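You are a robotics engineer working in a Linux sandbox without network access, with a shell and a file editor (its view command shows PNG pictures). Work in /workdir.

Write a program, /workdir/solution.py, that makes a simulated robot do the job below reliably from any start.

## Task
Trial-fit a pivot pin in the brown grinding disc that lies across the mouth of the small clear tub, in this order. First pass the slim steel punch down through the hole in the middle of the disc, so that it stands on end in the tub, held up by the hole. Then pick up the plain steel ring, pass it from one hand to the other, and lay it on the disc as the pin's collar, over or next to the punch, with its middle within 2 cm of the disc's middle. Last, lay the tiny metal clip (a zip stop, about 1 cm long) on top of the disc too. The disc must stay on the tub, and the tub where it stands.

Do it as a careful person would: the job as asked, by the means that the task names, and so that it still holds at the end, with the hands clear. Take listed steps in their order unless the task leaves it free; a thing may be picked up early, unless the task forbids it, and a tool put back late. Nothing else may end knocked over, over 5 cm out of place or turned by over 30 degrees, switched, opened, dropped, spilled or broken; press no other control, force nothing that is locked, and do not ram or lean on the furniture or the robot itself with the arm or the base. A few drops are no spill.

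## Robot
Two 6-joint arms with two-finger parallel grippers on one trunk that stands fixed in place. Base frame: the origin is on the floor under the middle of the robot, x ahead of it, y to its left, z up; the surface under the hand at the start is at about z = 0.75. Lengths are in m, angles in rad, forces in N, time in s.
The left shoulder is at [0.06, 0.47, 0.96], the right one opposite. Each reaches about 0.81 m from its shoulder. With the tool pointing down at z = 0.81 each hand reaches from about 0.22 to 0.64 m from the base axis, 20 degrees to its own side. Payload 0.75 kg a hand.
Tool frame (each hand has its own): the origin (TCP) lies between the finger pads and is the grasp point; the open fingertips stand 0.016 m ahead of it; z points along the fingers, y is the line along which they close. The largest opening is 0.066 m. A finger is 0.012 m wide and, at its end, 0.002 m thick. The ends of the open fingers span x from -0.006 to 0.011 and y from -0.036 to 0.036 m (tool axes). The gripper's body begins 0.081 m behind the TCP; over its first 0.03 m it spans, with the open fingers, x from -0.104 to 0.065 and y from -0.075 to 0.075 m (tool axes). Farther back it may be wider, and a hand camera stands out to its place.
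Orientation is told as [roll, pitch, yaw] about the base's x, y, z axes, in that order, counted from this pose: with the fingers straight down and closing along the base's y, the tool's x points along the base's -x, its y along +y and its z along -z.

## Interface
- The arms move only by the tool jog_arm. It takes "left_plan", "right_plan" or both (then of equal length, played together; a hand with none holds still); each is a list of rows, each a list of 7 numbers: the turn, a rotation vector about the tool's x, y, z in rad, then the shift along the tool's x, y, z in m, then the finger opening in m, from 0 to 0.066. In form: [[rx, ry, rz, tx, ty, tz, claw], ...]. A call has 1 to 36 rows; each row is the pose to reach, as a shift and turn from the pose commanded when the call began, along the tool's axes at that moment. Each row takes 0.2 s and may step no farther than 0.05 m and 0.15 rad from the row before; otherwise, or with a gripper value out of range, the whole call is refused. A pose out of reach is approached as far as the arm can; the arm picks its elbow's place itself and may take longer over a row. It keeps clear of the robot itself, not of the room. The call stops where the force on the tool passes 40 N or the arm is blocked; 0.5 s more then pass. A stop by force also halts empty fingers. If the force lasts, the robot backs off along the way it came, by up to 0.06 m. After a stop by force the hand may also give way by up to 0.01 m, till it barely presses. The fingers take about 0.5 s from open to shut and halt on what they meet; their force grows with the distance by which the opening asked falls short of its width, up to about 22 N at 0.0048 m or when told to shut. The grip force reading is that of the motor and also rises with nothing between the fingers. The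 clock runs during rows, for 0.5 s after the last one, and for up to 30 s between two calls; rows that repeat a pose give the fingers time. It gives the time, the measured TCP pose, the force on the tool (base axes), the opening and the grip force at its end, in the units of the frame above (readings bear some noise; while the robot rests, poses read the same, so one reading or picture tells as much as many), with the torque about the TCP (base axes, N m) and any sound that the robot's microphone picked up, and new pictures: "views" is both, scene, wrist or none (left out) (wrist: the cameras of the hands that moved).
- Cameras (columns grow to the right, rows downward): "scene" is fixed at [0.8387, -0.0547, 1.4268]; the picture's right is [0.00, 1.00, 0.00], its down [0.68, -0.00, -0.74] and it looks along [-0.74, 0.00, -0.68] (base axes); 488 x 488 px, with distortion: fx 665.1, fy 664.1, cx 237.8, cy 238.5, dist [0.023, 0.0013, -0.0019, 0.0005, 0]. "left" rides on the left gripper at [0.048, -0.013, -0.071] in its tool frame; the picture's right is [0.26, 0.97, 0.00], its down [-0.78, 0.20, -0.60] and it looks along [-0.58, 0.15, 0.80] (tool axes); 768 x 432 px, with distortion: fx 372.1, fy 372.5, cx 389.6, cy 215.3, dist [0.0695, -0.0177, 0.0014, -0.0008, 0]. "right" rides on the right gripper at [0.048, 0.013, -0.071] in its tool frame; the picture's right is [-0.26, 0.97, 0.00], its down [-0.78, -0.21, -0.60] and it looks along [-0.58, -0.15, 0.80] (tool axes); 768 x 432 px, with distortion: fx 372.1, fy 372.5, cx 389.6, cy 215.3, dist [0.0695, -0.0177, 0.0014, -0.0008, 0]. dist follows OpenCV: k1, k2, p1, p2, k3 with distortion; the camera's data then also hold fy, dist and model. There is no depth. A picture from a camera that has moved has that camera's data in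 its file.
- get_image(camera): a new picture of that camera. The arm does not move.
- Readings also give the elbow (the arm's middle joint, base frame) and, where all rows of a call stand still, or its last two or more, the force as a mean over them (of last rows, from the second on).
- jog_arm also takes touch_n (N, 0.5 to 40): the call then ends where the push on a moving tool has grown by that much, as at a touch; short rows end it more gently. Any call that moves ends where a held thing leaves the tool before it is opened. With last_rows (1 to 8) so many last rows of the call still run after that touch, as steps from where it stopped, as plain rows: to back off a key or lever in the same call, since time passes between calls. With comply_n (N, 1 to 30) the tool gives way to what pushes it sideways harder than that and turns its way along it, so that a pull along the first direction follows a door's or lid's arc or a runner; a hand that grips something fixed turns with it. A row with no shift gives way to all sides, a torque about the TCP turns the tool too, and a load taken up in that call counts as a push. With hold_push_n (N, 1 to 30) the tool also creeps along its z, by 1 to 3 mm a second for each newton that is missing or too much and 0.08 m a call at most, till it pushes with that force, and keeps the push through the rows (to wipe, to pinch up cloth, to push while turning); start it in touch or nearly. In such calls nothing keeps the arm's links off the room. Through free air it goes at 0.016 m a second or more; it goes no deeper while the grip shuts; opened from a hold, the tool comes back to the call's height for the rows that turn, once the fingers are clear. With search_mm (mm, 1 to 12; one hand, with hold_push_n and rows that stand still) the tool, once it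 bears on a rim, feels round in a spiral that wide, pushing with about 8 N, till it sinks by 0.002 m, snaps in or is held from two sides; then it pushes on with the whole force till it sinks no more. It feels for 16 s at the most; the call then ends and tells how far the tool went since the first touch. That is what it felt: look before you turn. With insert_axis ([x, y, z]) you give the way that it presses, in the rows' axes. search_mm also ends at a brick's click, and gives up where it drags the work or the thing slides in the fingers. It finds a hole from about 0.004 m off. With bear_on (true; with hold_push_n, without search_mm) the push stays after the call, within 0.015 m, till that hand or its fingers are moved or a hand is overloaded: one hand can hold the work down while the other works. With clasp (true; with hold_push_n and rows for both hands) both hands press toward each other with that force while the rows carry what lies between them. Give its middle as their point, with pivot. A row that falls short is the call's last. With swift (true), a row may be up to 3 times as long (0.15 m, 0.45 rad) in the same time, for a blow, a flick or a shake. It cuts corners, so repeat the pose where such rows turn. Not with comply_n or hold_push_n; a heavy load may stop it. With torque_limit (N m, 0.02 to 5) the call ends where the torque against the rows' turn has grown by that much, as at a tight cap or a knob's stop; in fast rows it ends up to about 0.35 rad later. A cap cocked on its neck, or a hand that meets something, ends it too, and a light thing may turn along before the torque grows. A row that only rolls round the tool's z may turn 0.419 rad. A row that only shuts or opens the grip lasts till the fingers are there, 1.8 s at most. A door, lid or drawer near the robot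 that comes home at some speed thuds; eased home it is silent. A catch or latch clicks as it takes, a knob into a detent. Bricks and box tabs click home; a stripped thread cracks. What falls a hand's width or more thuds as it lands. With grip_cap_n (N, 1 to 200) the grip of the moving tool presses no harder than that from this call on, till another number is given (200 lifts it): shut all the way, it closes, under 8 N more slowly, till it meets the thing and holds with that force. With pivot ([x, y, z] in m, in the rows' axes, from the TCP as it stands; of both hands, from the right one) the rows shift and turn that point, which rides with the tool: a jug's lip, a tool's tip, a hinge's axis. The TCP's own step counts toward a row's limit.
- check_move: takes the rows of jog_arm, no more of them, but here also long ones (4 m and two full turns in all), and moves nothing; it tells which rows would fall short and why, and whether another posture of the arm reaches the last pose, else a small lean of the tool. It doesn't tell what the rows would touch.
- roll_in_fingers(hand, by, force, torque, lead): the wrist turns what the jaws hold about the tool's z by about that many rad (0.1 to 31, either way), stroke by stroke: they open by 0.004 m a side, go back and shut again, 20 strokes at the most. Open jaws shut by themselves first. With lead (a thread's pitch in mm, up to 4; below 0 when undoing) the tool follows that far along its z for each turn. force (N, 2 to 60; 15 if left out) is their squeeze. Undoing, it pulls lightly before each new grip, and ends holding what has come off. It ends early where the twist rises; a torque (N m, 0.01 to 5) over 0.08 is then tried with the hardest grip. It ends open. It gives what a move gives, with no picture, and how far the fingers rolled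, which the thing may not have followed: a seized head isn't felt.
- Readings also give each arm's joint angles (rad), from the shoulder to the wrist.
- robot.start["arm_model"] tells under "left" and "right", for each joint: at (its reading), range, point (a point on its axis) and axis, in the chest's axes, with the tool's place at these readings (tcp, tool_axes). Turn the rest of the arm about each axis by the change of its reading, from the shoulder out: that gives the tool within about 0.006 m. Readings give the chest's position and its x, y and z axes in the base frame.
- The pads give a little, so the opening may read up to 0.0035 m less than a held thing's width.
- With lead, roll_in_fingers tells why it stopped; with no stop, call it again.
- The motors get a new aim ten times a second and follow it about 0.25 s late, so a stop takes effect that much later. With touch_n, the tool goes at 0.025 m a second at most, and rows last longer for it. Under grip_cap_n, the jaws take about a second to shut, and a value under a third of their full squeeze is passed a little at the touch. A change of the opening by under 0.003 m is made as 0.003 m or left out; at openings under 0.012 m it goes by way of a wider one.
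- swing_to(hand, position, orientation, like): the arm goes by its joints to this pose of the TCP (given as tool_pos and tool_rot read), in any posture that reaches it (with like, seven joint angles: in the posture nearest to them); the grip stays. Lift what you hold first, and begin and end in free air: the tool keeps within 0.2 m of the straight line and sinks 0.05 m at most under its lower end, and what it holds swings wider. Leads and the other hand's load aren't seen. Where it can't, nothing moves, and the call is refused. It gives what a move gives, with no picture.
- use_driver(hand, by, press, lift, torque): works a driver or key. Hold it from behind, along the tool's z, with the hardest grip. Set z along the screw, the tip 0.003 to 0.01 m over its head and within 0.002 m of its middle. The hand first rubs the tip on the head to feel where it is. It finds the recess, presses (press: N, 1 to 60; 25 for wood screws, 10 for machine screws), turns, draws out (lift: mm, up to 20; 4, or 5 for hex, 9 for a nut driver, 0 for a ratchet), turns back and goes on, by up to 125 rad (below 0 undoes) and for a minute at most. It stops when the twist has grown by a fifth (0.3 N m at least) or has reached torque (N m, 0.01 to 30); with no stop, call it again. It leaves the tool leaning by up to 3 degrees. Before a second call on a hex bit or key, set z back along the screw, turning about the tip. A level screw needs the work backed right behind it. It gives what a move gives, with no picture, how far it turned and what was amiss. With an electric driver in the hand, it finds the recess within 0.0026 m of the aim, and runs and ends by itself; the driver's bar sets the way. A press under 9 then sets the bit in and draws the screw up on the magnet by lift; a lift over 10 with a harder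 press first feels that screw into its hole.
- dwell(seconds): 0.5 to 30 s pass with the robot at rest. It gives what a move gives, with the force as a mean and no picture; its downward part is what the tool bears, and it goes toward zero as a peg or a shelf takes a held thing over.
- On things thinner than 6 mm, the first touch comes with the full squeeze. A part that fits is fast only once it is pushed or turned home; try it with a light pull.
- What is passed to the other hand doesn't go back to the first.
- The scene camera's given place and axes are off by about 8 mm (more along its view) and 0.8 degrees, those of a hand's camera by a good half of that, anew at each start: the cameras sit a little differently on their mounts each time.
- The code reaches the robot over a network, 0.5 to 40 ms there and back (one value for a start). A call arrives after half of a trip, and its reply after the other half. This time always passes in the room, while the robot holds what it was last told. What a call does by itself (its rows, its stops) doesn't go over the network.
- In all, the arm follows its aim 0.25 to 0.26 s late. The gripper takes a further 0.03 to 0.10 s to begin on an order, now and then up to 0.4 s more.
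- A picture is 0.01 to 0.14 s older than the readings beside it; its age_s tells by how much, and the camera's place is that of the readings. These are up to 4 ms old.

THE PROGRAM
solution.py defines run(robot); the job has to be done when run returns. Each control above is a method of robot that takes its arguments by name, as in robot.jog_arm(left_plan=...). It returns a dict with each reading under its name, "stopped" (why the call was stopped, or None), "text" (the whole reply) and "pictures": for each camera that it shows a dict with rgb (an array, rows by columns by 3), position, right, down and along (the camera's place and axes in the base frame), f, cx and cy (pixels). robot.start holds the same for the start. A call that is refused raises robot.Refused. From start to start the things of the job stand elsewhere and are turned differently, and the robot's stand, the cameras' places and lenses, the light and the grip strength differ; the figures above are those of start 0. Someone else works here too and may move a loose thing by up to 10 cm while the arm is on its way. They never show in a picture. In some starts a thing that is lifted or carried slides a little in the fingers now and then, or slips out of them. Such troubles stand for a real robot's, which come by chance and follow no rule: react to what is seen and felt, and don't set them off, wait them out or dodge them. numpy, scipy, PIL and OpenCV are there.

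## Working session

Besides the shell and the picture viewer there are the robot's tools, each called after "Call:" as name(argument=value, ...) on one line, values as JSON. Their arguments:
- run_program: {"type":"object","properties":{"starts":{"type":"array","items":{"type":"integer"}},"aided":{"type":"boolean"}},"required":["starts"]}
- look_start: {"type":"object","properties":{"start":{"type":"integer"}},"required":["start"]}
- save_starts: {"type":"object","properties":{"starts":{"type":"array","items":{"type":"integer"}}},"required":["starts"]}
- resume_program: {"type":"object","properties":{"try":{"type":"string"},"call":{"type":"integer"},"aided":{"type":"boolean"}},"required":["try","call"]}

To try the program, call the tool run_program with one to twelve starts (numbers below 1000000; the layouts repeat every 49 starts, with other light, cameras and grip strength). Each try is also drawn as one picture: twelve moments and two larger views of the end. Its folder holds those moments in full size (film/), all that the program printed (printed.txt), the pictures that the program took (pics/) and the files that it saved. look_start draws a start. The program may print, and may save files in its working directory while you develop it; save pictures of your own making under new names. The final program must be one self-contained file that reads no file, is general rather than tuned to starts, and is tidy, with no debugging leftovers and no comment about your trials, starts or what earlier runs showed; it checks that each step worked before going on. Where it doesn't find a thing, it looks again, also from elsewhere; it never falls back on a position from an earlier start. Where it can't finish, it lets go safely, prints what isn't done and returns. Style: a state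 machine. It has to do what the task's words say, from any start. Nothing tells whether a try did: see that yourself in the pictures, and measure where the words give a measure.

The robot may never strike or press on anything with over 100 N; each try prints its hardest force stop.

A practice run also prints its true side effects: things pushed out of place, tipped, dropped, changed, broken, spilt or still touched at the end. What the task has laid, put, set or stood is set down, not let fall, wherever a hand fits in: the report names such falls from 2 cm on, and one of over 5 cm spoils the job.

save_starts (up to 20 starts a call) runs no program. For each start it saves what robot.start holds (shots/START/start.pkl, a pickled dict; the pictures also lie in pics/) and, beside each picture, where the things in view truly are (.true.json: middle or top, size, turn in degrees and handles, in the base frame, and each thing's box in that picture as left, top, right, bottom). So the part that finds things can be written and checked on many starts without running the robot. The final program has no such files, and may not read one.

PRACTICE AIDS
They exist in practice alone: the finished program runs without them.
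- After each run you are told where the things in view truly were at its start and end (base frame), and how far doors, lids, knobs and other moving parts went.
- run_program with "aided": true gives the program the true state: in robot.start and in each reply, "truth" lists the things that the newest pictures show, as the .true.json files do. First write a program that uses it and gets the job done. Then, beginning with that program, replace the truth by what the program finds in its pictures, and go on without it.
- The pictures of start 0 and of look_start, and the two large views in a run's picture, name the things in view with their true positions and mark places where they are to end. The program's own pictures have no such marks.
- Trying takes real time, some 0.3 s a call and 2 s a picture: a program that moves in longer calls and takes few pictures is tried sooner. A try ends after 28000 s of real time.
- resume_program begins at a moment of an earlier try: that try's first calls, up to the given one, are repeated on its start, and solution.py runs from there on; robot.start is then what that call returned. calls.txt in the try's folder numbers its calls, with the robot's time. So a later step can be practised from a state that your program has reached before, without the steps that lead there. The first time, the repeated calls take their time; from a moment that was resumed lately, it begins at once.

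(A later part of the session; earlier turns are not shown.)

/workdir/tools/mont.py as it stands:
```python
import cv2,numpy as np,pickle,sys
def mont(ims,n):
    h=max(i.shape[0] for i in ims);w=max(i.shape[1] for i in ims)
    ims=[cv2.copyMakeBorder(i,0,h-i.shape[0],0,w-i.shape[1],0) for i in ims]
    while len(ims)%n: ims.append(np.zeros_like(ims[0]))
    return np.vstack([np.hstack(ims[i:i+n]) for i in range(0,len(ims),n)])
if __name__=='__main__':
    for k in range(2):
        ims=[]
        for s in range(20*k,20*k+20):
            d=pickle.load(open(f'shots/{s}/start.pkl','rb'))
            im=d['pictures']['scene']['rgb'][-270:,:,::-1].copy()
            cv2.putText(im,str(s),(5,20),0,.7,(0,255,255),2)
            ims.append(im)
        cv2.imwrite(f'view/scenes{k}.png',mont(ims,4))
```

View /workdir/view/scenes0.png

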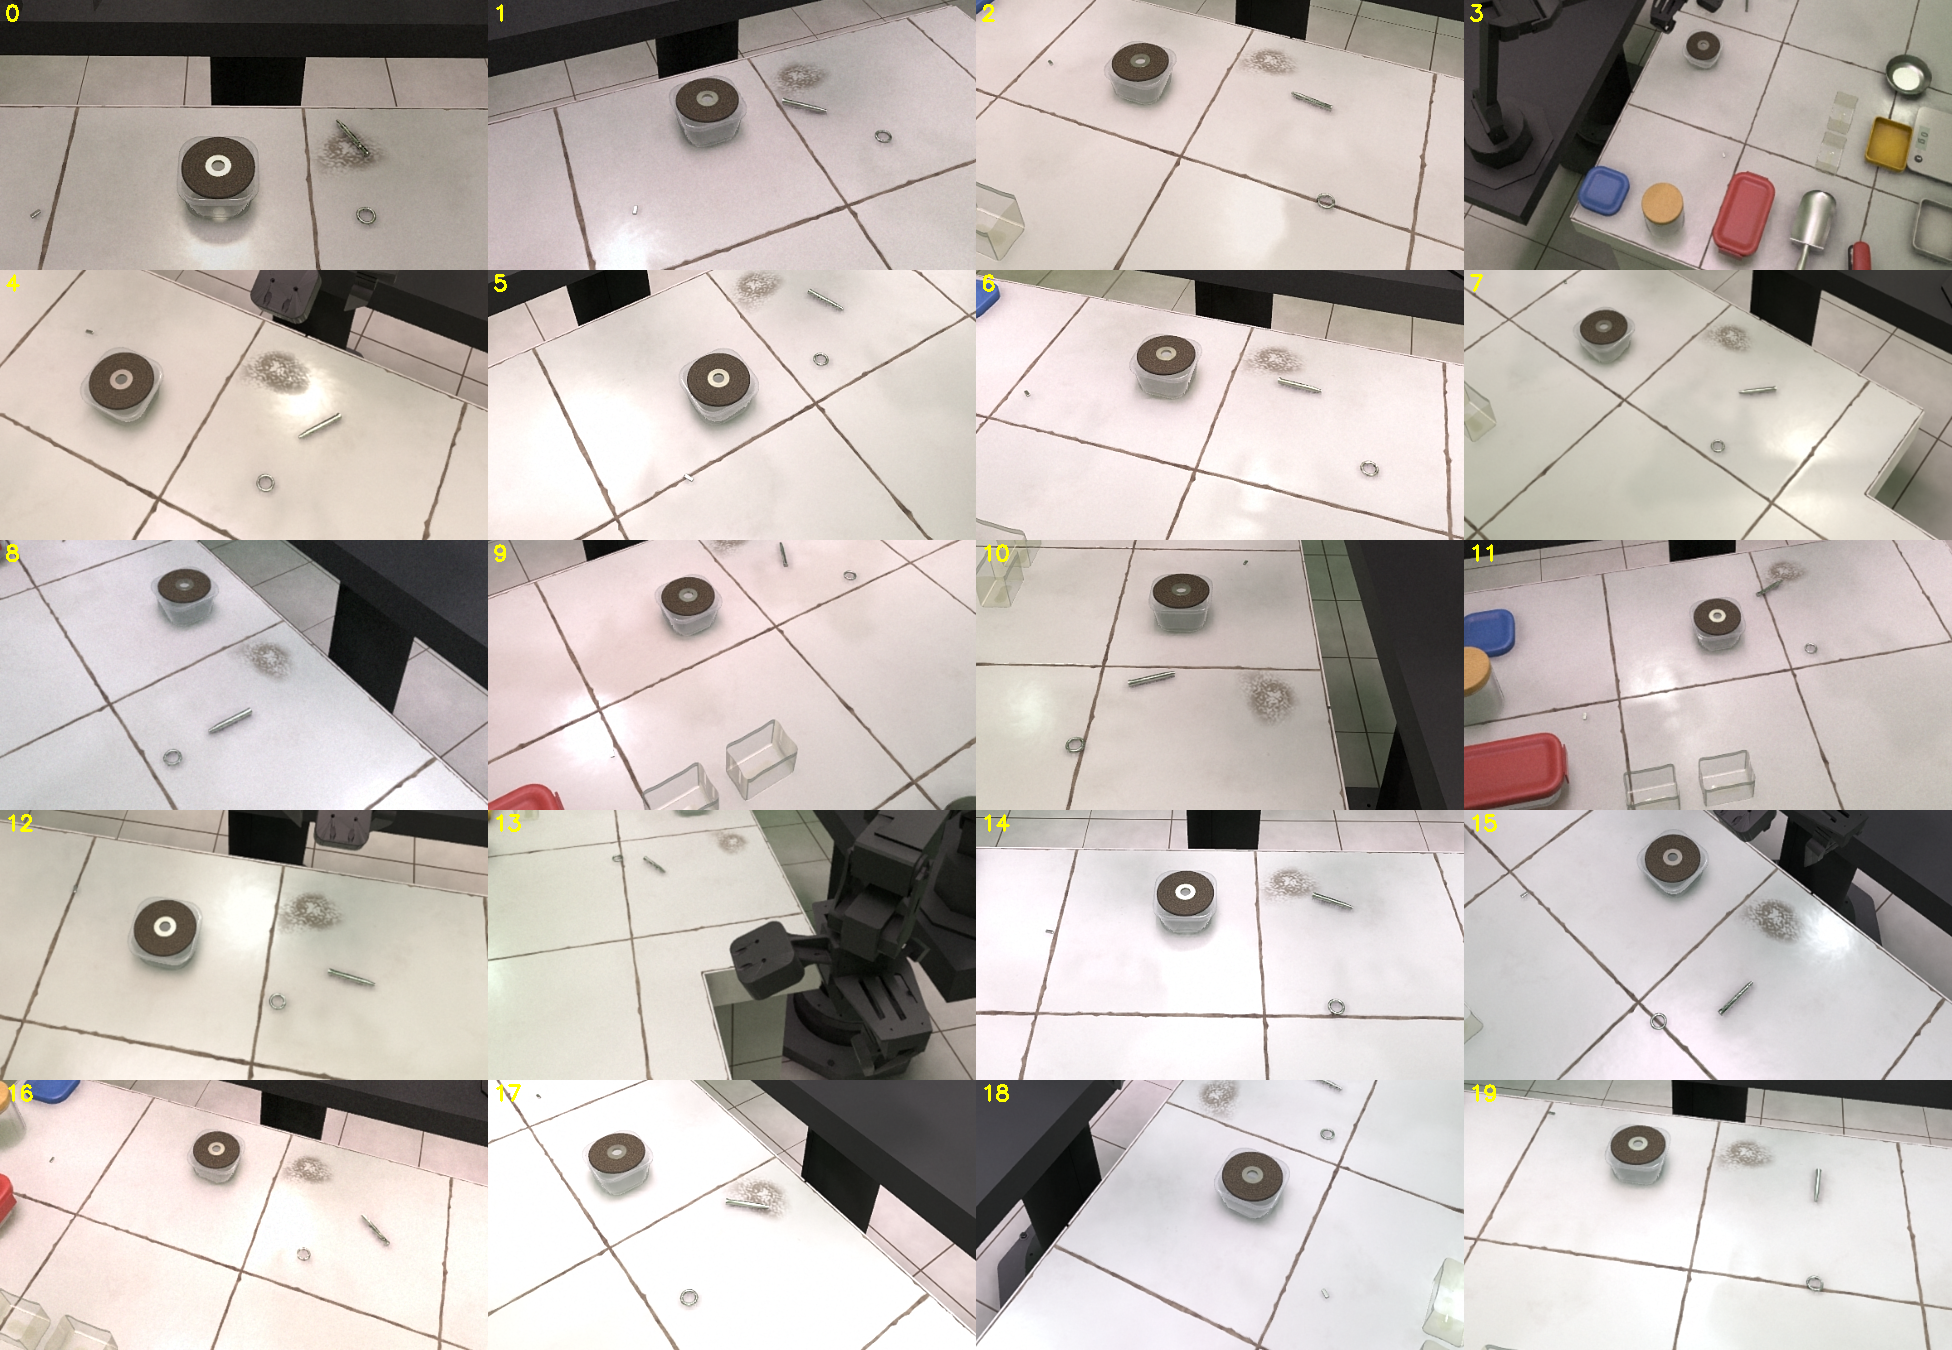

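View /workdir/view/scenes1.png

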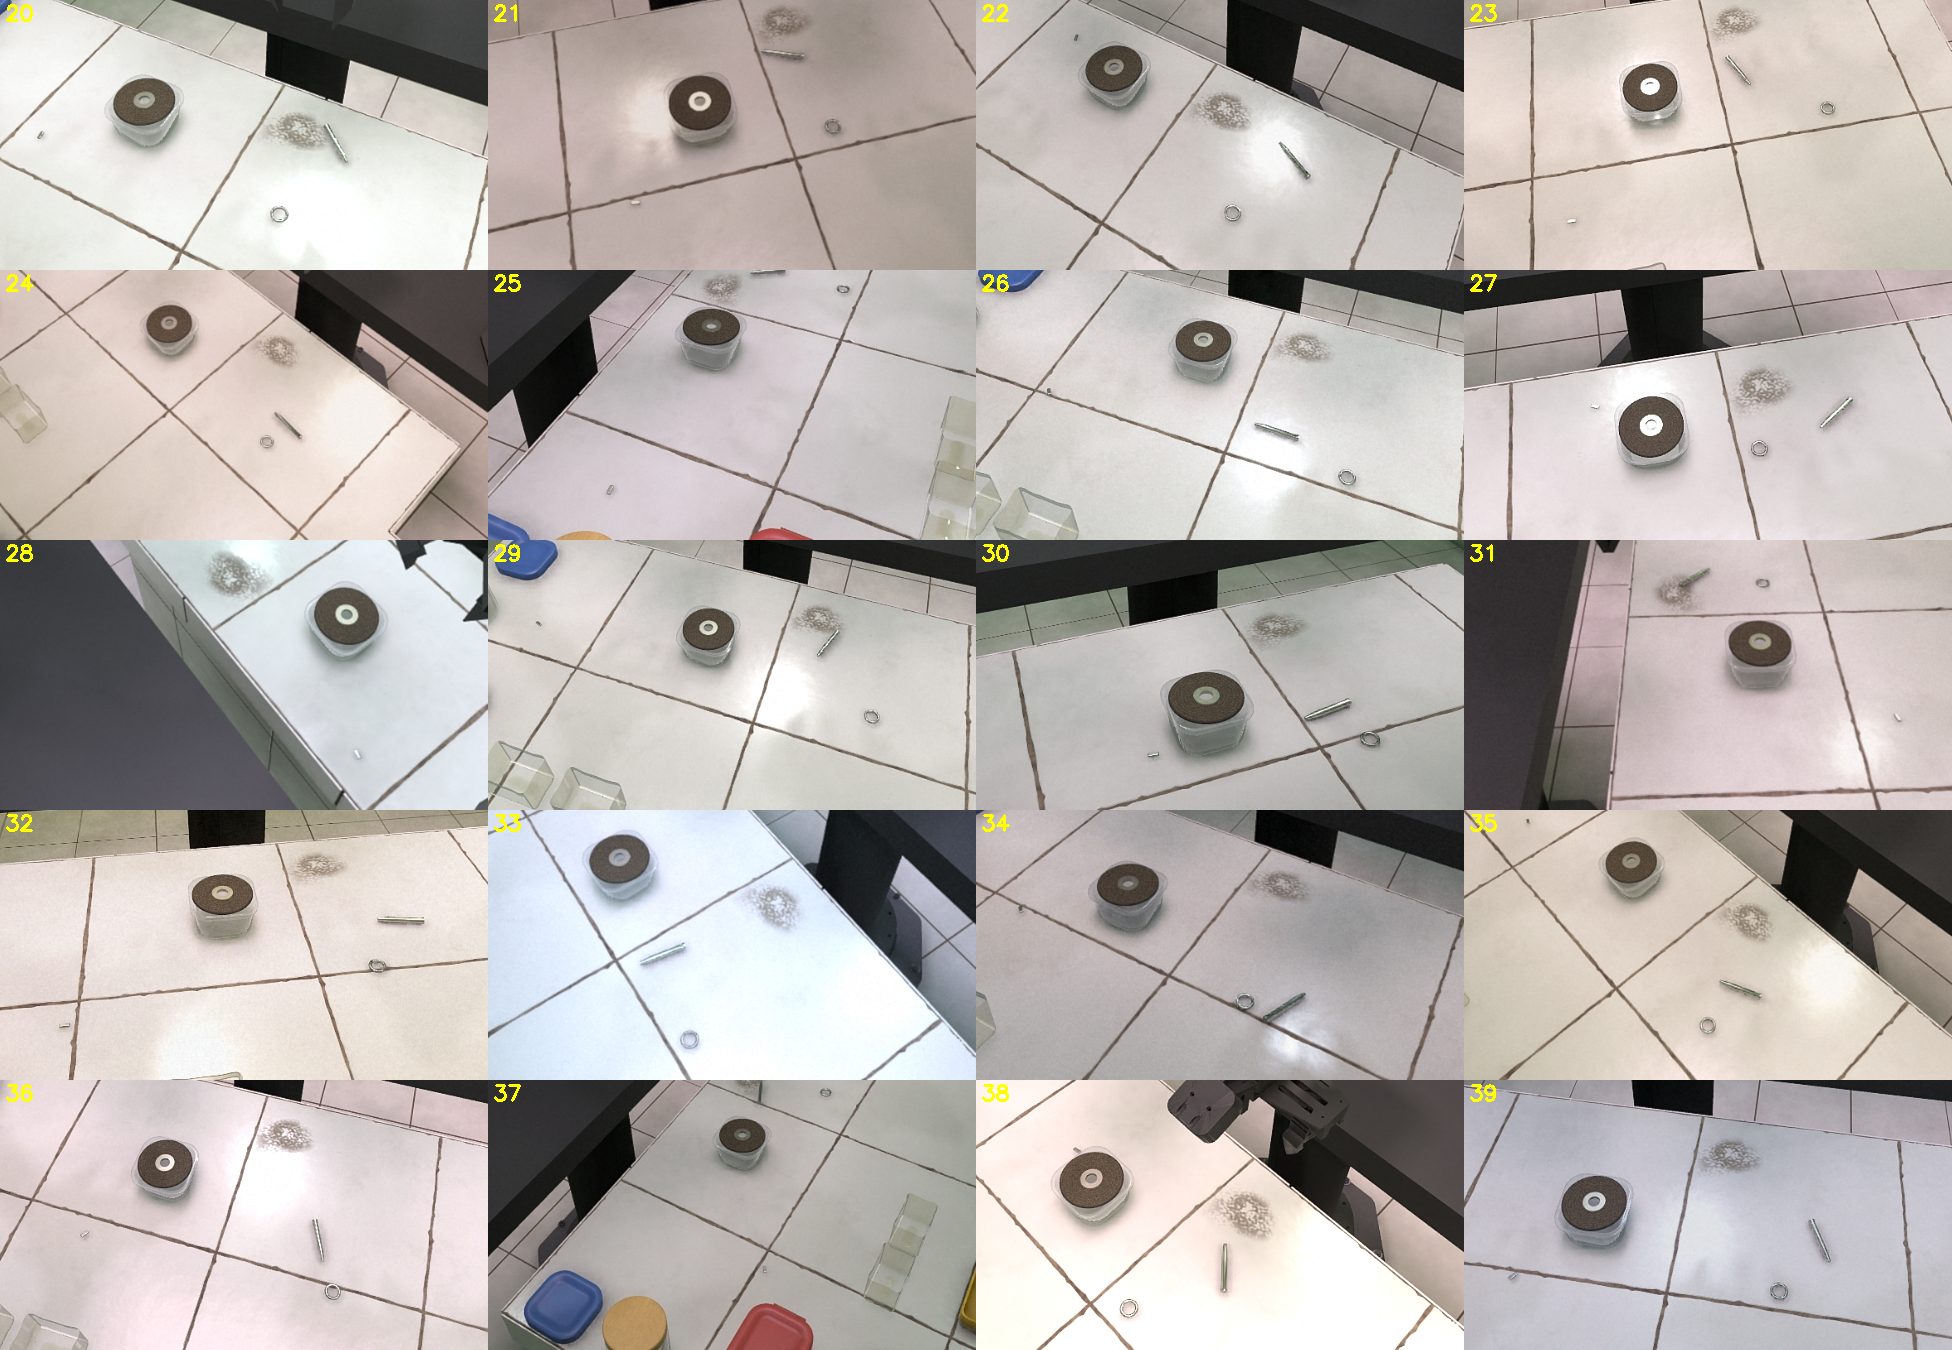

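```bash
cd /workdir; mkdir -p exp; cat > exp/lib.py <<'E'
import numpy as np, cv2, pickle, os, time
from scipy.spatial.transform import Rotation as Rot
R0=np.diag([-1.,1,-1])
def rpy2R(r): return Rot.from_euler('xyz',r).as_matrix()@R0
def R2rpy(R): return Rot.from_matrix(R@R0).as_euler('xyz')
def rv(v): return cv2.Rodrigues(np.asarray(v,float))[0]
def logR(R): return Rot.from_matrix(R).as_rotvec()
def unit(v): v=np.asarray(v,float); return v/np.linalg.norm(v)
def toolR(az,lean,roll=0.):
    """az: azimuth of tool -x when vertical; lean>0: tool z swings toward az (camera side down)"""
    return rv([0,0,az])@rv([0,-lean,0])@R0@rv([0,0,roll])
class Kin:
    def __init__(s,m,chest):
        idx=[0,1,3,4,5,6]
        s.at=np.array(m['at'])[idx]; s.rng=np.array(m['range'])[idx]
        s.pt=np.array(m['point'])[idx]+chest; s.ax=np.array([unit(m['axis'][i]) for i in idx])
        s.tcp=np.array(m['tcp'])+chest; s.R=Rot.from_matrix(np.array(m['tool_axes']).T).as_matrix()
    def fk(s,q,jac=False):
        R=np.eye(3);t=np.zeros(3);A=[];P=[]
        for a,p,d in zip(s.ax,s.pt,q-s.at):
            A.append(R@a);P.append(R@p+t)
            Q=rv(a*d); t=R@(p-Q@p)+t; R=R@Q
        p=R@s.tcp+t
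        if jac:
            A=np.array(A);P=np.array(P)
            return p,R@s.R,np.vstack([np.cross(A,p-P).T,A.T]),A,P
        return p,R@s.R
    def ik(s,p,R,q,n=60):
        q=np.array(q,float)
        for i in range(n):
            pp,RR,J,_,_=s.fk(q,True)
            e=np.r_[p-pp,0.3*logR(R@RR.T)]; J[3:]*=0.3
            if np.linalg.norm(e)<2e-4: return q
            d=np.linalg.solve(J.T@J+1e-4*np.eye(6),J.T@e)
            q=np.clip(q+d*min(1,0.4/np.abs(d).max()),s.rng[:,0]+.05,s.rng[:,1]-.05)
        return None
    def ik_any(s,p,R,q0):
        best=None
        for j5,j6 in ((q0[3],q0[4]),(0,1.3),(1.,1.2),(-1.,1.2)):
            for j7 in (q0[5],0,2.5,-2.5):
                q=s.ik(p,R,np.r_[q0[:3],j5,j6,j7])
                if q is not None and q[4]>0 and (best is None or np.abs(q-q0).sum()<np.abs(best-q0).sum()): best=q
        return best
class Bot:
    def __init__(s,robot):
        s.r=robot; s.st=dict(robot.start); s.log=[]
        if 'arm_model' in robot.start:
            s.kin={h:Kin(robot.start['arm_model'][h],np.array([0,0,0.96])) for h in('left','right')}
        s.claw={h:0.066 for h in('left','right')}
        s.rec('start',{},robot.start)
    def rec(s,tag,args,rep):
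        s.st.update({k:v for k,v in rep.items() if k not in('pictures','truth')})
        e=dict(s.st); e['tag']=tag; e['args']=args; e['pictures']=rep.get('pictures') or {}; e['truth']=rep.get('truth'); s.log.append(e)
        return rep
    def pose(s,h): return np.array(s.st[h+'_tool_pos']),rpy2R(s.st[h+'_tool_rot'])
    def q(s,h): return np.array(s.st[h+'_joint angles'])[[0,1,3,4,5,6]]
    def rows(s,h,p,R,step=0.03,rstep=0.12,claw=None,hold=0):
        p0,Rc=s.pose(h); d=Rc.T@(p-p0); w=logR(Rc.T@R)
        n=int(max(1,np.ceil(np.linalg.norm(d)/step),np.ceil(np.linalg.norm(w)/rstep)))
        if claw is not None: s.claw[h]=claw
        return [list(map(float,np.r_[w*min(1,k/n),d*min(1,k/n),s.claw[h]])) for k in range(1,n+1+hold)]
    def jog(s,h,rows,tag='jog',**kw):
        kw[h+'_plan']=rows
        return s.rec(tag,kw,s.r.jog_arm(**kw))
    def move(s,h,p,R,tag='move',step=0.03,claw=None,hold=0,**kw):
        return s.jog(h,s.rows(h,np.array(p,float),R,step=step,claw=claw,hold=hold),tag,**kw)
    def swing(s,h,p,R,tag='swing'):
        q=s.kin[h].ik_any(np.array(p,float),R,s.q(h))
        if q is None: print('no ik',tag,p); return None
        try:
            return s.rec(tag,dict(p=p,R=R,q=q),s.r.swing_to(hand=h,position=list(map(float,p)),orientation=list(map(float,R2rpy(R))),like=list(map(float,np.insert(q,2,0.)))))
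        except s.r.Refused as e:
            print('refused',tag,e); return None
    def grip(s,h,w,tag='grip',**kw):
        s.claw[h]=w
        return s.jog(h,[[0,0,0,0,0,0,w]]*2,tag,**kw)
    def pic(s,c,tag='pic'):
        return s.rec(tag,dict(camera=c),s.r.get_image(camera=c))['pictures'][c]
    def err(s,h,p,R,tag=''):
        pp,RR=s.pose(h)
        print(tag,'t=%.1f'%s.st['time'],'dp',np.round((pp-p)*1e3,1),'dr',np.round(np.degrees(logR(RR@R.T)),2),'F',s.st[h+'_wrist_force'],'q',np.round(s.q(h),2),s.st['stopped'])
    def save(s): pickle.dump(s.log,open('log.pkl','wb'))
def things(rep):
    t=rep['truth']
    return t
E
cat > exp/e1.py <<'E'
def run(robot):
    print(os.getcwd(), [m for m in dir(robot) if not m.startswith('_')])
    print(robot.start['truth'])
    b=Bot(robot)
    try:
        T={t['name']:t for t in robot.start['truth']}
        punch=np.array(T['steel punch']['centre']);ring=np.array(T['steel ring']['centre']);disc=np.array(T['grinding disc']['centre']);clip=np.array(T['zip stop']['centre'])
        for h in('left','right'):
            for w in(0.04,0.02,0.0,0.066):
                r=b.grip(h,w,tag='fingers',views='wrist'); print(h,w,r[h+'_opening'],r[h+'_gripper_force'])
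        print(r['text'])
        h='left'
        for name,c in(('punch',punch),('ring',ring)):
            R=toolR(0,0)
            for dz in(0.12,0.06,0.035):
                p=c+[0,0,dz]
                b.move(h,p,R);b.err(h,p,R,name)
                b.move(h,p,R);b.err(h,p,R,name)
                b.move(h,p,R);b.err(h,p,R,name)
                b.pic(h,name)
            b.move(h,c+[0,0,0.12],R)
        b.move(h,[0.3,0.25,1.0],R)
        h='right'
        for name,c in(('clip',clip),('disc',disc)):
            R=toolR(0,0)
            for dz in(0.12,0.06,0.035):
                p=c+[0,0,dz]
                b.move(h,p,R);b.err(h,p,R,name)
                b.move(h,p,R);b.err(h,p,R,name)
                b.pic(h,name)
            b.move(h,c+[0,0,0.15],R)
        r=robot.get_image(camera='scene'); print(r['text'], r.keys())
    finally:
        b.save()
E
cat exp/lib.py exp/e1.py > solution.py
```

```text
(no output)
```

Call:
run_program(starts=[0], aided=true)

```text
start 0: the program ran to its end; ended at 45 s after 56 calls; force stops 0; side effects: none; picture: runs/003_start0/film.png
truly, at the start (base frame, m): steel punch middle [0.304, 0.108, 0.754], turned 30.0 degrees; small lidded tub middle [0.383, -0.06, 0.774], turned -90.0 degrees; steel ring middle [0.415, 0.11, 0.752], turned -171.0 degrees; grinding disc middle [0.383, -0.06, 0.8], turned -90.0 degrees; zip stop middle [0.414, -0.269, 0.751], turned 134.0 degrees; lid middle [0.453, -0.48, 0.847], turned -90.0 degrees; left lid clip middle [0.613, -0.338, 0.798], turned to -0.0 degrees (shut 0.0, open 100.0); parts jar middle [0.453, -0.48, 0.797], turned -90.0 degrees; lid middle [0.303, -0.47, 0.758], turned -90.0 degrees; lid middle [0.613, -0.425, 0.809], turned -90.0 degrees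; clip-lid box middle [0.613, -0.425, 0.78], turned -90.0 degrees
truly, at the end (base frame, m): steel punch middle [0.304, 0.108, 0.754], turned 30.0 degrees; small lidded tub middle [0.383, -0.06, 0.774], turned -90.0 degrees; steel ring middle [0.415, 0.11, 0.752], turned -171.0 degrees; grinding disc middle [0.383, -0.06, 0.8], turned -90.0 degrees; zip stop middle [0.414, -0.269, 0.751], turned 134.0 degrees; left lid clip middle [0.613, -0.338, 0.798], turned to -0.0 degrees (shut 0.0, open 100.0); open gusset bag middle [0.74, -0.11, 0.778]; open gusset bag middle [0.74, -0.22, 0.778]; lid middle [0.613, -0.425, 0.809], turned -90.0 degrees; parts jar middle [0.453, -0.48, 0.797], turned -90.0 degrees; clip-lid box middle [0.613, -0.425, 0.78], turned -90.0 degrees
truly, parts that move: left lid clip turns from 0 (shut) to 100 (open) degrees: -0 at the start, -0 to -0 on the way, -0 at the end
 q [0.98 0.56 1.73 0.01 0.87 0.97] None
ring t=20.1 dp [ 0.2 -6.  15.8] dr [-1.6 -1.2  0.1] F [-15.6, 15.4, -1.7] q [0.8  0.59 1.28 0.   1.24 0.8 ] None
ring t=20.9 dp [ 2.5 -0.4  2. ] dr [-0.11 -0.    0.11] F [-14.7, 13.5, -0.1] q [0.79 0.62 1.27 0.   1.25 0.79] None
ring t=21.6 dp [ 2.7 -0.4  1.6] dr [-0.11 -0.    0.11] F [4.9, -4.6, 4.7] q [0.79 0.62 1.27 0.   1.24 0.79] None
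ring t=22.8 dp [-0.4  0.7  4.6] dr [-0.4  -0.29 -0.  ] F [3.6, -3.2, 4.7] q [0.79 0.69 1.36 0.   1.09 0.79] None
ring t=23.6 dp [-2.   2.4 -3.1] dr [ 0.23  0.29 -0.17] F [-9.2, 10.9, 2.8] q [0.79 0.7  1.36 0.   1.09 0.78] None
ring t=24.3 dp [-1.1  0.4 -1.9] dr [ 0.29 -0.   -0.17] F [-13.7, 14.8, 0.8] q [ 0.79  0.71  1.35 -0.    1.09  0.79] None
ring t=25.1 dp [ 0.4 -2.2  3.1] dr [-0.11  0.   -0.17] F [-1.8, 0.8, 4.5] q [0.79 0.74 1.35 0.   1.04 0.79] None
ring t=25.8 dp [ 1.5 -2.3  1. ] dr [-0.29 -0.17 -0.  ] F [3.0, -4.3, 6.1] q [0.79 0.75 1.35 0.   1.03 0.79] None
ring t=26.6 dp [ 1.4  0.  -1.9] dr [-0.17 -0.11  0.11] F [-1.4, 0.5, 4.6] q [0.79 0.75 1.36 0.   1.03 0.79] None
clip t=31.9 dp [ 1.1  4.7 10.7] dr [ 0.4  -0.4   0.17] F [2.2, 1.8, 6.3] q [0.52 0.3  1.78 0.   1.05 0.52] None
clip t=32.7 dp [-0.8 -0.2 -1.6] dr [ 0.29 -0.17 -0.11] F [0.8, 2.1, 6.4] q [0.52 0.32 1.81 0.   1.01 0.52] None
clip t=33.6 dp [ 4.  -0.9  0.5] dr [ 0.11 -0.   -0.11] F [2.2, 2.0, 5.5] q [0.51 0.44 1.84 0.   0.86 0.51] None
clip t=34.4 dp [-0.9 -2.9 -4.7] dr [-0.11  0.4  -0.11] F [5.1, 2.4, 3.8] q [0.51 0.44 1.86 0.   0.85 0.51] None
clip t=35.2 dp [-0.1  1.8  4. ] dr [ 0.23 -0.4   0.23] F [3.1, 1.1, 6.5] q [0.52 0.48 1.86 0.   0.79 0.52] None
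clip t=35.9 dp [-1.6  0.8 -1.5] dr [-0.11 -0.    0.11] F [-2.6, -0.3, 4.9] q [0.52 0.49 1.86 0.   0.79 0.52] None
disc t=39.5 dp [ 2.6 -0.8 17.2] dr [ 0.57 -1.72  0.12] F [-14.5, -18.9, -4.3] q [ 0.9   0.61  1.09 -0.02  1.42  0.9 ] None
disc t=40.3 dp [0.9 0.8 3.4] dr [-0.11 -0.52 -0.  ] F [-1.0, 0.1, 4.6] q [ 0.91  0.63  1.08 -0.01  1.42  0.91] None
disc t=41.5 dp [-1.3  1.6  2. ] dr [ 0.17  0.17 -0.  ] F [2.1, 2.4, 5.9] q [0.91 0.69 1.19 0.   1.26 0.9 ] None
disc t=42.2 dp [-0.3  0.7 -1.3] dr [ 0.4   0.11 -0.11] F [2.7, 3.9, 5.5] q [0.9  0.69 1.2  0.   1.24 0.9 ] None
disc t=43.0 dp [-0.5 -1.1  1.4] dr [ 0.11 -0.11  0.  ] F [1.1, 3.3, 4.7] q [0.9  0.72 1.24 0.   1.19 0.9 ] None
disc t=43.8 dp [-0.8 -1.7 -2.8] dr [-0.11  0.11  0.  ] F [-8.6, -10.0, 3.0] q [0.9  0.72 1.24 0.   1.19 0.9 ] None
taken dict_keys(['stopped', 'text', 'taken', 'truth', 'pictures'])
```

```bash
cd /workdir; ls runs/003_start0 runs/003_start0/pics; head -c 6000 runs/003_start0/printed.txt | cut -c1-400; head -20 runs/003_start0/calls.txt | cut -c1-200
```

```text
runs/003_start0:
calls.txt
film
film.png
log.pkl
pics
printed.txt
solution.py

runs/003_start0/pics:
000_left.json
000_left.png
000_right.json
000_right.png
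000_scene.json
000_scene.png
001_left.json
001_left.png
002_left.json
002_left.png
003_left.json
003_left.png
004_left.json
004_left.png
005_right.json
005_right.png
007_right.json
007_right.png
008_right.json
008_right.png
009_right.json
009_right.png
014_left.json
014_left.png
018_left.json
018_left.png
023_left.json
023_left.png
028_left.json
028_left.png
033_left.json
033_left.png
037_left.json
037_left.png
043_right.json
043_right.png
047_right.json
047_right.png
050_right.json
050_right.png
055_right.json
055_right.png
058_right.json
058_right.png
061_right.json
061_right.png
064_scene.json
064_scene.png
/workdir/runs/003_start0 ['Refused', 'start']
[{'name': 'steel punch', 'centre': [0.304, 0.108, 0.754], 'size': [0.064, 0.008, 0.008], 'yaw': 30.0, 'tilt': 0, 'foot_top_z': [0.75, 0.758]}, {'name': 'small lidded tub', 'centre': [0.383, -0.06, 0.774], 'size': [0.092, 0.092, 0.048], 'yaw': -90.0, 'tilt': 0, 'foot_top_z': [0.75, 0.798]}, {'name': 'steel ring', 'centre': [0.415, 0.11, 0.752], 'size': [0.025, 0.025, 0.006], 'yaw': -171.0, 'tilt': 
left 0.04 0.04 0.1
left 0.02 0.0202 0.0
left 0.0 0.0 17.5
left 0.066 0.0659 0.0
right 0.04 0.04 0.0
right 0.02 0.0202 0.1
right 0.0 0.0 17.5
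right 0.066 0.0655 0.1
time: 9.7
left_tool_pos: [0.327, 0.1342, 1.0225]
left_tool_rot: [0.009, 0.009, -0.002]
left_wrist_force: [2.8, -3.6, 2.3]
left_mean force: [3.48, -3.62, 2.58]
left_wrist_torque: [0.12, 0.18, 0.01]
left_opening: 0.0659
left_gripper_force: 0.2
left_joint angles: [0.899, 0.25, 0.0, 1.367, 0.002, 1.538, 0.895]
left_elbow: [0.1421, 0.3668, 1.2361]
right_tool_pos: [0.3677, -0.1997, 1.0357]
right_tool_rot: [-0.007, 0.005, 0.004]
right_wrist_force: [0.0, -0.7, -1.0]
right_mean force: [-0.04, -0.59, -0.51]
right_wrist_torque: [-0.15, 0.07, 0.04]
right_opening: 0.0655
right_gripper_force: 0.1
right_joint angles: [0.721, 0.176, 0.0, 1.424, 0.0, 1.55, 0.717]
right_elbow: [0.144, -0.3958, 1.245]
right joints allow a turn about the tool's z of: [2.269, -3.665]
chest position: [0.0002, 0.0, 0.9601]
chest axes: [[1.0, 0.0, 0.0], [0.0, 1.0, 0.0], [0.0, 0.0, 1.0]]
punch t=11.4 dp [ 2.5 -0.2  9.5] dr [-0.69 -0.4  -0.12] F [2.4, -3.6, 5.4] q [0.97 0.38 1.65 0.   1.1  0.97] None
punch t=12.2 dp [-0.5 -1.1 -0.5] dr [ 0.   -0.17  0.  ] F [2.2, -2.8, 6.8] q [ 0.98  0.4   1.66 -0.    1.08  0.98] None
punch t=12.9 dp [-0.6 -0.5 -1.3] dr [ 0.   -0.17  0.  ] F [-0.1, -2.0, 5.5] q [ 0.98  0.4   1.66 -0.    1.08  0.98] None
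punch t=13.9 dp [-1.  -0.7  2.4] dr [-0.   -0.17 -0.11] F [2.1, -3.3, 5.3] q [ 0.98  0.5   1.71 -0.    0.93  0.98] None
punch t=14.6 dp [-0.7  1.1 -1.7] dr [-0.    0.52  0.4 ] F [-2.8, 2.9, 5.1] q [0.97 0.51 1.72 0.01 0.92 0.97] None
punch t=15.4 dp [ 0.6  2.4 -2.7] dr [0.52 0.   0.  ] F [-3.4, 6.7, 3.3] q [ 0.98  0.51  1.72 -0.    0.93  0.98] None
punch t=16.1 dp [ 2.4 -1.9  2.8] dr [-0.23 -0.4  -0.12] F [3.4, -2.9, 5.3] q [ 0.98  0.55  1.72 -0.    0.87  0.98] None
punch t=16.9 dp [ 0.2 -0.7 -0.5] dr [-0.29 -0.23 -0.  ] F [2.8, -3.5, 6.0] q [0.98 0.56 1.73 0.   0.86 0.98] None
punch t=17.6 dp [-2.8  1.4 -2.5] dr [ 0.29  0.63 -0.  ] F [-6.8, 9.4, 3.0] q [0.98 0.56 1.73 0.01 0.87 0.97] None
ring t=20.1 dp [ 0.2 -6.  15.8] dr [-1.6 -1.2  0.1] F [-15.6, 15.4, -1.7] q [0.8  0.59 1.28 0.   1.24 0.8 ] None
ring t=20.9 dp [ 2.5 -0.4  2. ] dr [-0.11 -0.    0.11] F [-14.7, 13.5, -0.1] q [0.79 0.62 1.27 0.   1.25 0.79] None
ring t=21.6 dp [ 2.7 -0.4  1.6] dr [-0.11 -0.    0.11] F [4.9, -4.6, 4.7] q [0.79 0.62 1.27 0.   1.24 0.79] None
ring t=22.8 dp [-0.4  0.7  4.6] dr [-0.4  -0.29 -0.  ] F [3.6, -3.2, 4.7] q [0.79 0.69 1.36 0.   1.09 0.79] None
ring t=23.6 dp [-2.   2.4 -3.1] dr [ 0.23  0.29 -0.17] F [-9.2, 10.9, 2.8] q [0.79 0.7  1.36 0.   1.09 0.78] None
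ring t=24.3 dp [-1.1  0.4 -1.9] dr [ 0.29 -0.   -0.17] F [-13.7, 14.8, 0.8] q [ 0.79  0.71  1.35 -0.    1.09  0.79] None
ring t=25.1 dp [ 0.4 -2.2  3.1] dr [-0.11  0.   -0.17] F [-1.8, 0.8, 4.5] q [0.79 0.74 1.35 0.   1.04 0.79] None
ring t=25.8 dp [ 1.5 -2.3  1. ] dr [-0.29 -0.17 -0.  ] F [3.0, -4.3, 6.1] q [0.79 0.75 1.35 0.   1.03 0.79] None
ring t=26.6 dp [ 1.4  0.  -1.9] dr [-0.17 -0.11  0.11] F [-1.4, 0.5, 4.6] q [0.79 0.75 1.36 0.   1.03 0.79] None
clip t=31.9 dp [ 1.1  4.7 10.7] dr [ 0.4  -0.4   0.17] F [2.2, 1.8, 6.3] q [0.52 0.3  1.78 0.   1.05 0.52] None
clip t=32.7 dp [-0.8 -0.2 -1.6] dr [ 0.29 -0.17 -0.11] F [0.8, 2.1, 6.4] q [0.52 0.32 1.81 0.   1.01 0.52] None
clip t=33.6 dp [ 4.  -0.9  0.5] dr [ 0.11 -0.   -0.11] F [2.2, 2.0, 5.5] q [0.51 0.44 1.84 0.   0.86 0.51] None
clip t=34.4 dp [-0.9 -2.9 -4.7] dr [-0.11  0.4  -0.11] F [5.1, 2.4, 3.8] q [0.51 0.44 1.86 0.   0.85 0.51] None
clip t=35.2 dp [-0.1  1.8  4. ] dr [ 0.23 -0.4   0.23] F [3.1, 1.1, 6.5] q [0.52 0.48 1.86 0.   0.79 0.52] None
clip t=35.9 dp [-1.6  0.8 -1.5] dr [-0.11 -0.    0.11] F [-2.6, -0.3, 4.9] q [0.52 0.49 1.86 0.   0.79 0.52] None
disc t=39.5 dp [ 2.6 -0.8 17.2] dr [ 0.57 -1.72  0.12] F [-14.5, -18.9, -4.3] q [ 0.9   0.61  1.09 -0.02  1.42  0.9 ] None
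disc t=40.3 dp [0.9 0.8 3.4] dr [-0.11 -0.52 -0.  ] F [-1.0, 0.1, 4.6] q [ 0.91  0.63  1.08 -0.01  1.42  0.91] None
disc t=41.5 dp [-1.3  1.6  2. ] dr [ 0.17  0.17 -0.  ] F [2.1, 2.4, 5.9] q [0.91 0.69 1.19 0.   1.26 0.9 ] None
disc t=42.2 dp [-0.3  0.7 -1.3] dr [ 0.4   0.11 -0.11] F [2.7, 3.9, 5.5] q [0.9  0.69 1.2  0.   1.24 0.9 ] None
disc t=43.0 dp [-0.5 -1.1  1.4] dr [ 0.11 -0.11  0.  ] F [1.1, 3.3, 4.7] q [0.9  0.72 1.24 0.   1.19 0.9 ] None
disc t=43.8 dp [-
1 1.2 s jog_arm
2 2.3 s jog_arm
3 3.5 s jog_arm
4 4.8 s jog_arm
5 6.0 s jog_arm
6 7.1 s jog_arm
7 8.3 s jog_arm
8 9.7 s jog_arm
9 11.4 s jog_arm
10 12.2 s jog_arm
11 12.9 s jog_arm
12 12.9 s get_image
13 13.9 s jog_arm
14 14.6 s jog_arm
15 15.4 s jog_arm
16 15.4 s get_image
17 16.1 s jog_arm
18 16.9 s jog_arm
19 17.6 s jog_arm
20 17.7 s get_image
```

View /workdir/runs/003_start0/film.png

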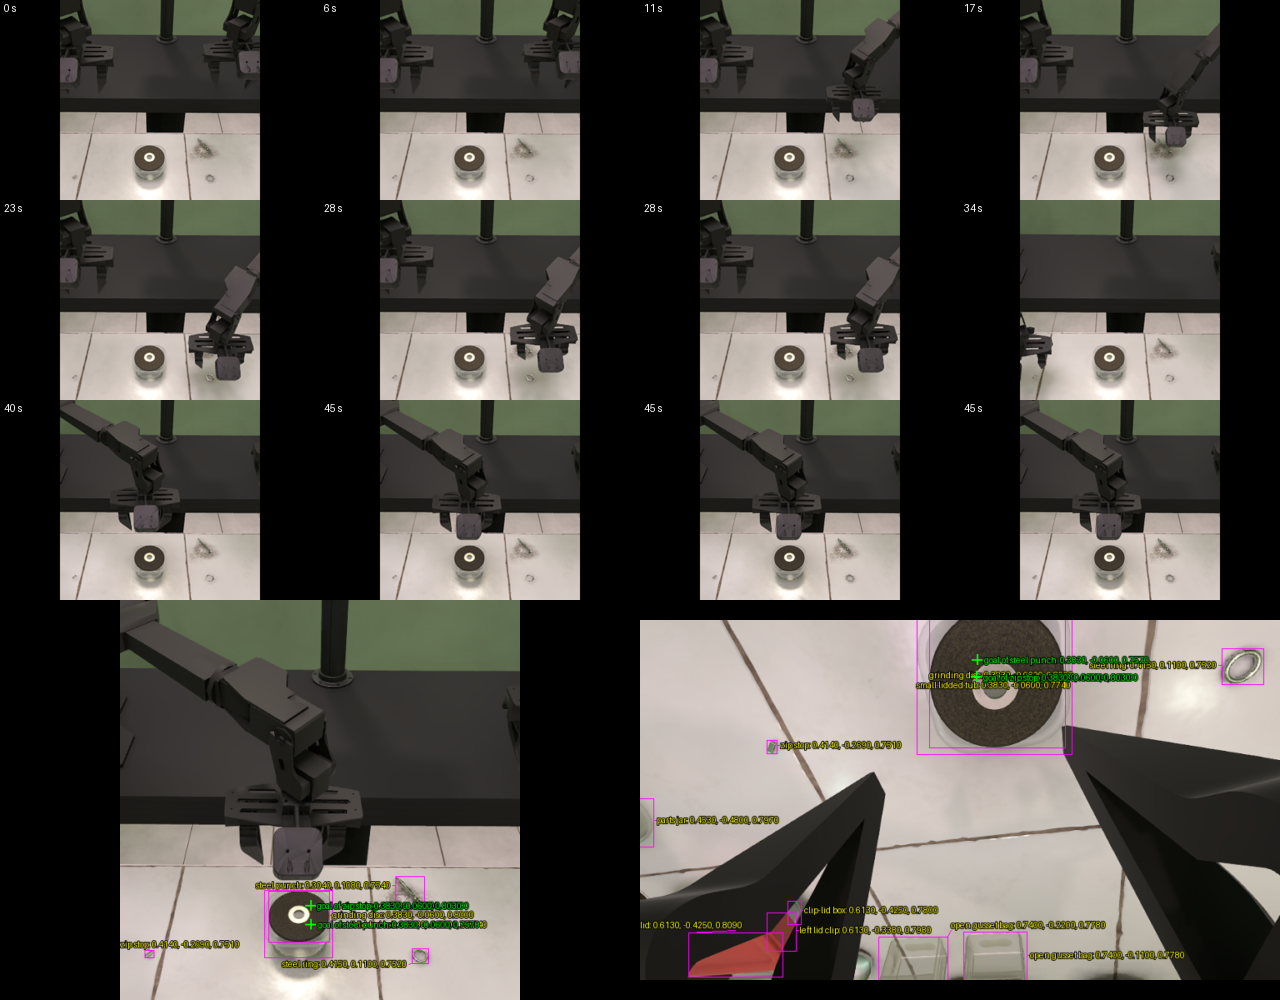

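```bash
cd /workdir; cat > tools/pm.py <<'E'
import sys,cv2,glob,numpy as np
sys.path.insert(0,'/workdir/tools')
from mont import mont
d=sys.argv[1]; n=int(sys.argv[2]); sc=float(sys.argv[3]); ims=[]
for a in sys.argv[4:]:
    for f in sorted(glob.glob(f'{d}/pics/{a}*.png')):
        im=cv2.imread(f); im=cv2.resize(im,None,fx=sc,fy=sc,interpolation=cv2.INTER_AREA); cv2.putText(im,f.split('/')[-1][:-4],(5,16),0,.5,(0,0,255),1); ims.append(im)
cv2.imwrite('/workdir/view/m.png',mont(ims,n))
E
python3 tools/pm.py runs/003_start0 2 1 002 003 018 023 037 050 061 058
```

```text
(no output)
```

View /workdir/view/m.png

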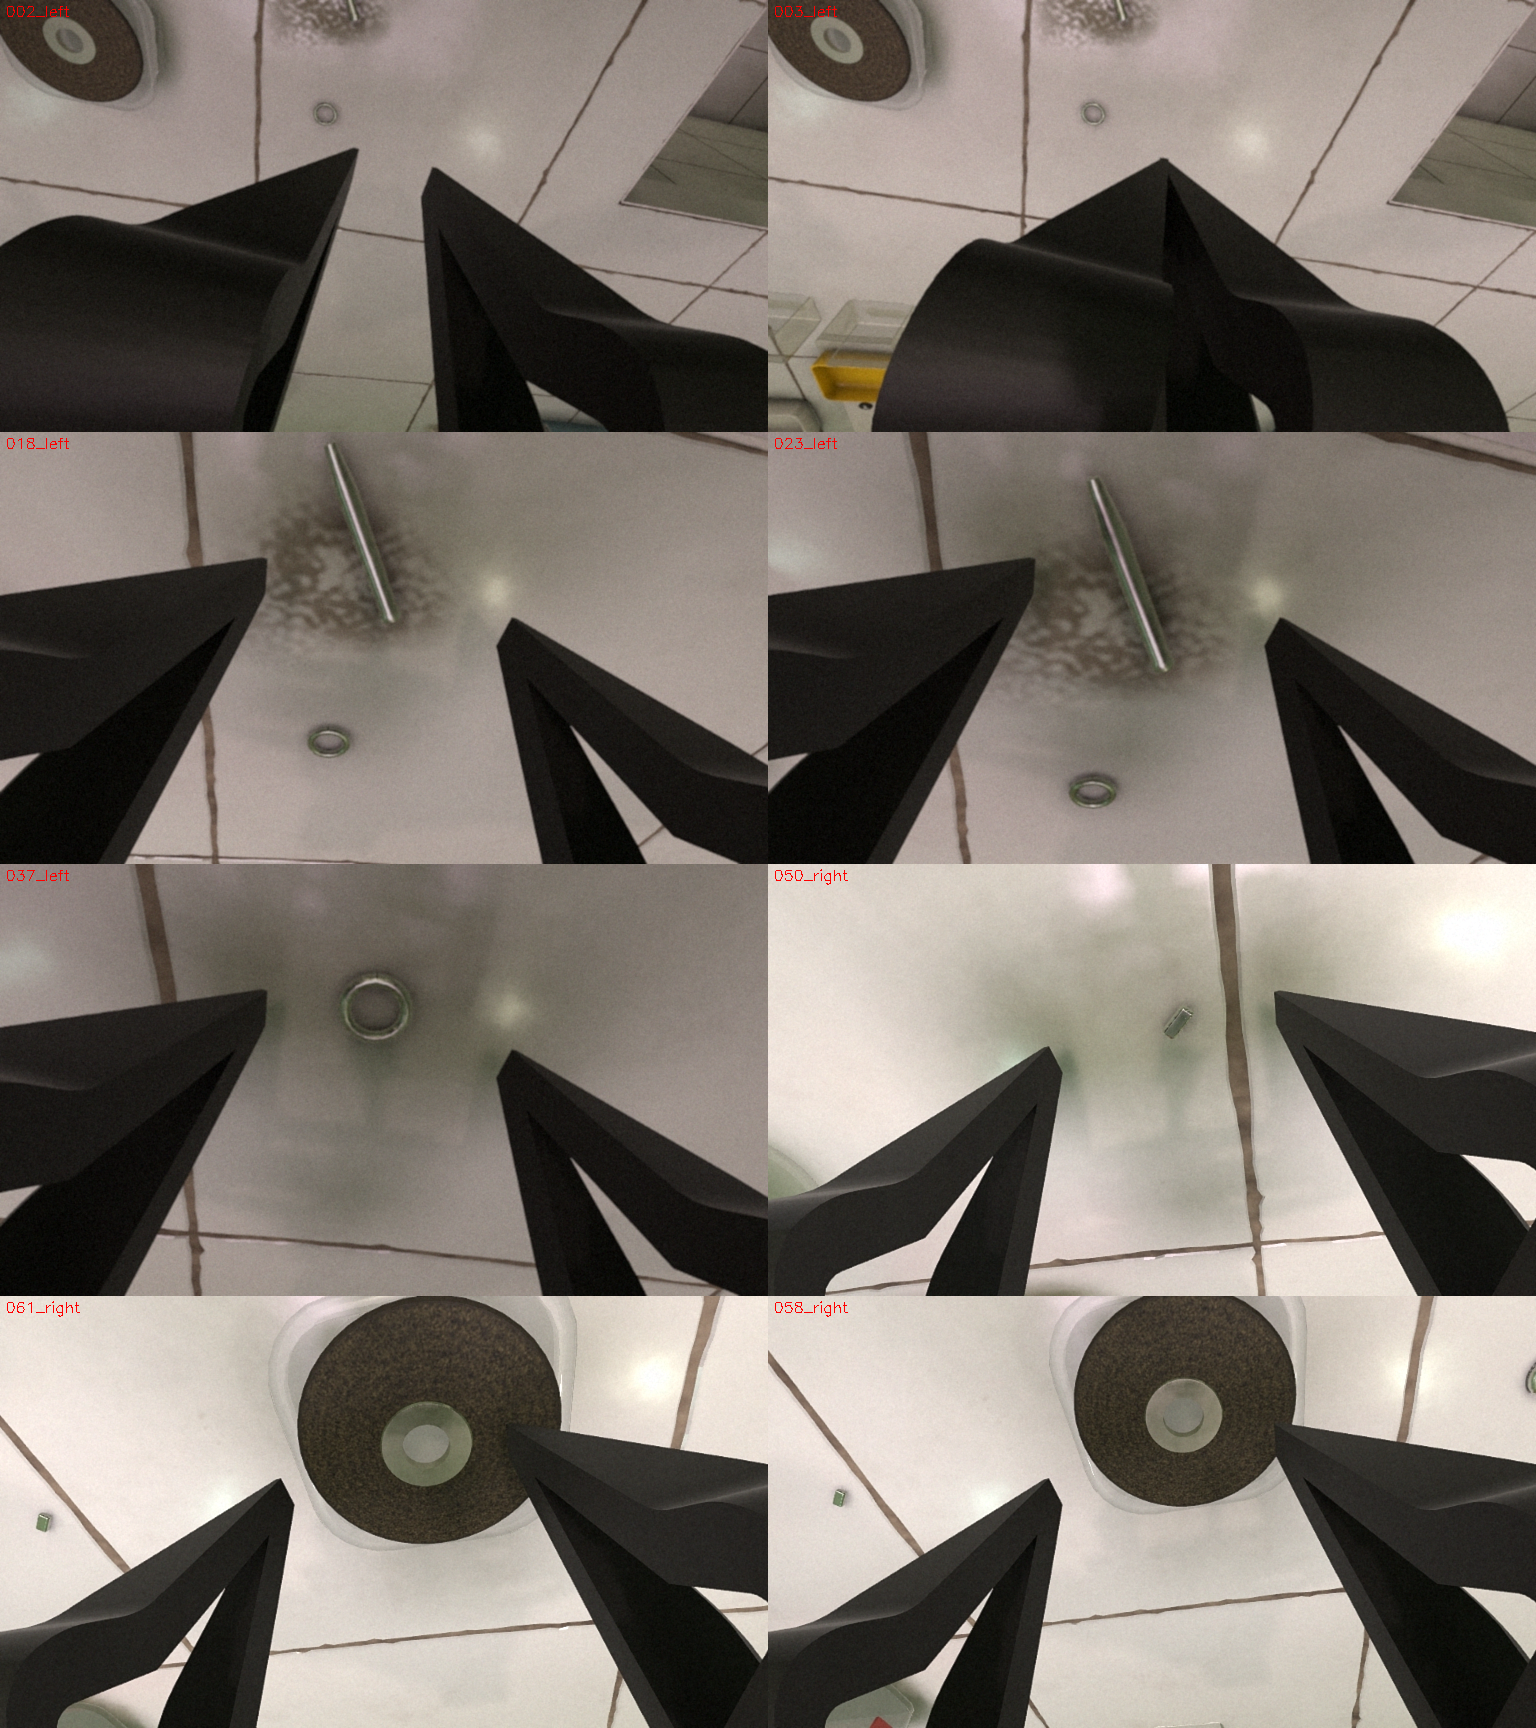

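```bash
cd /workdir; python3 - <<'E'
import cv2,sys
sys.path.insert(0,'tools')
from mont import mont
d='runs/003_start0/pics/'
def cr(f,x,y,w=110,s=3):
    im=cv2.imread(d+f+'.png')[max(0,y-w):y+w,max(0,x-w):x+w]
    return cv2.resize(im,(660,660),interpolation=cv2.INTER_CUBIC)
cv2.imwrite('view/m.png',mont([cr('023_left',365,145),cr('037_left',376,145,55),cr('050_right',410,158,36),cr('061_right',426,147,55),cr('002_left',395,185,60),cr('050_right',290,205,36)],3))
E
```

```text
(no output)
```

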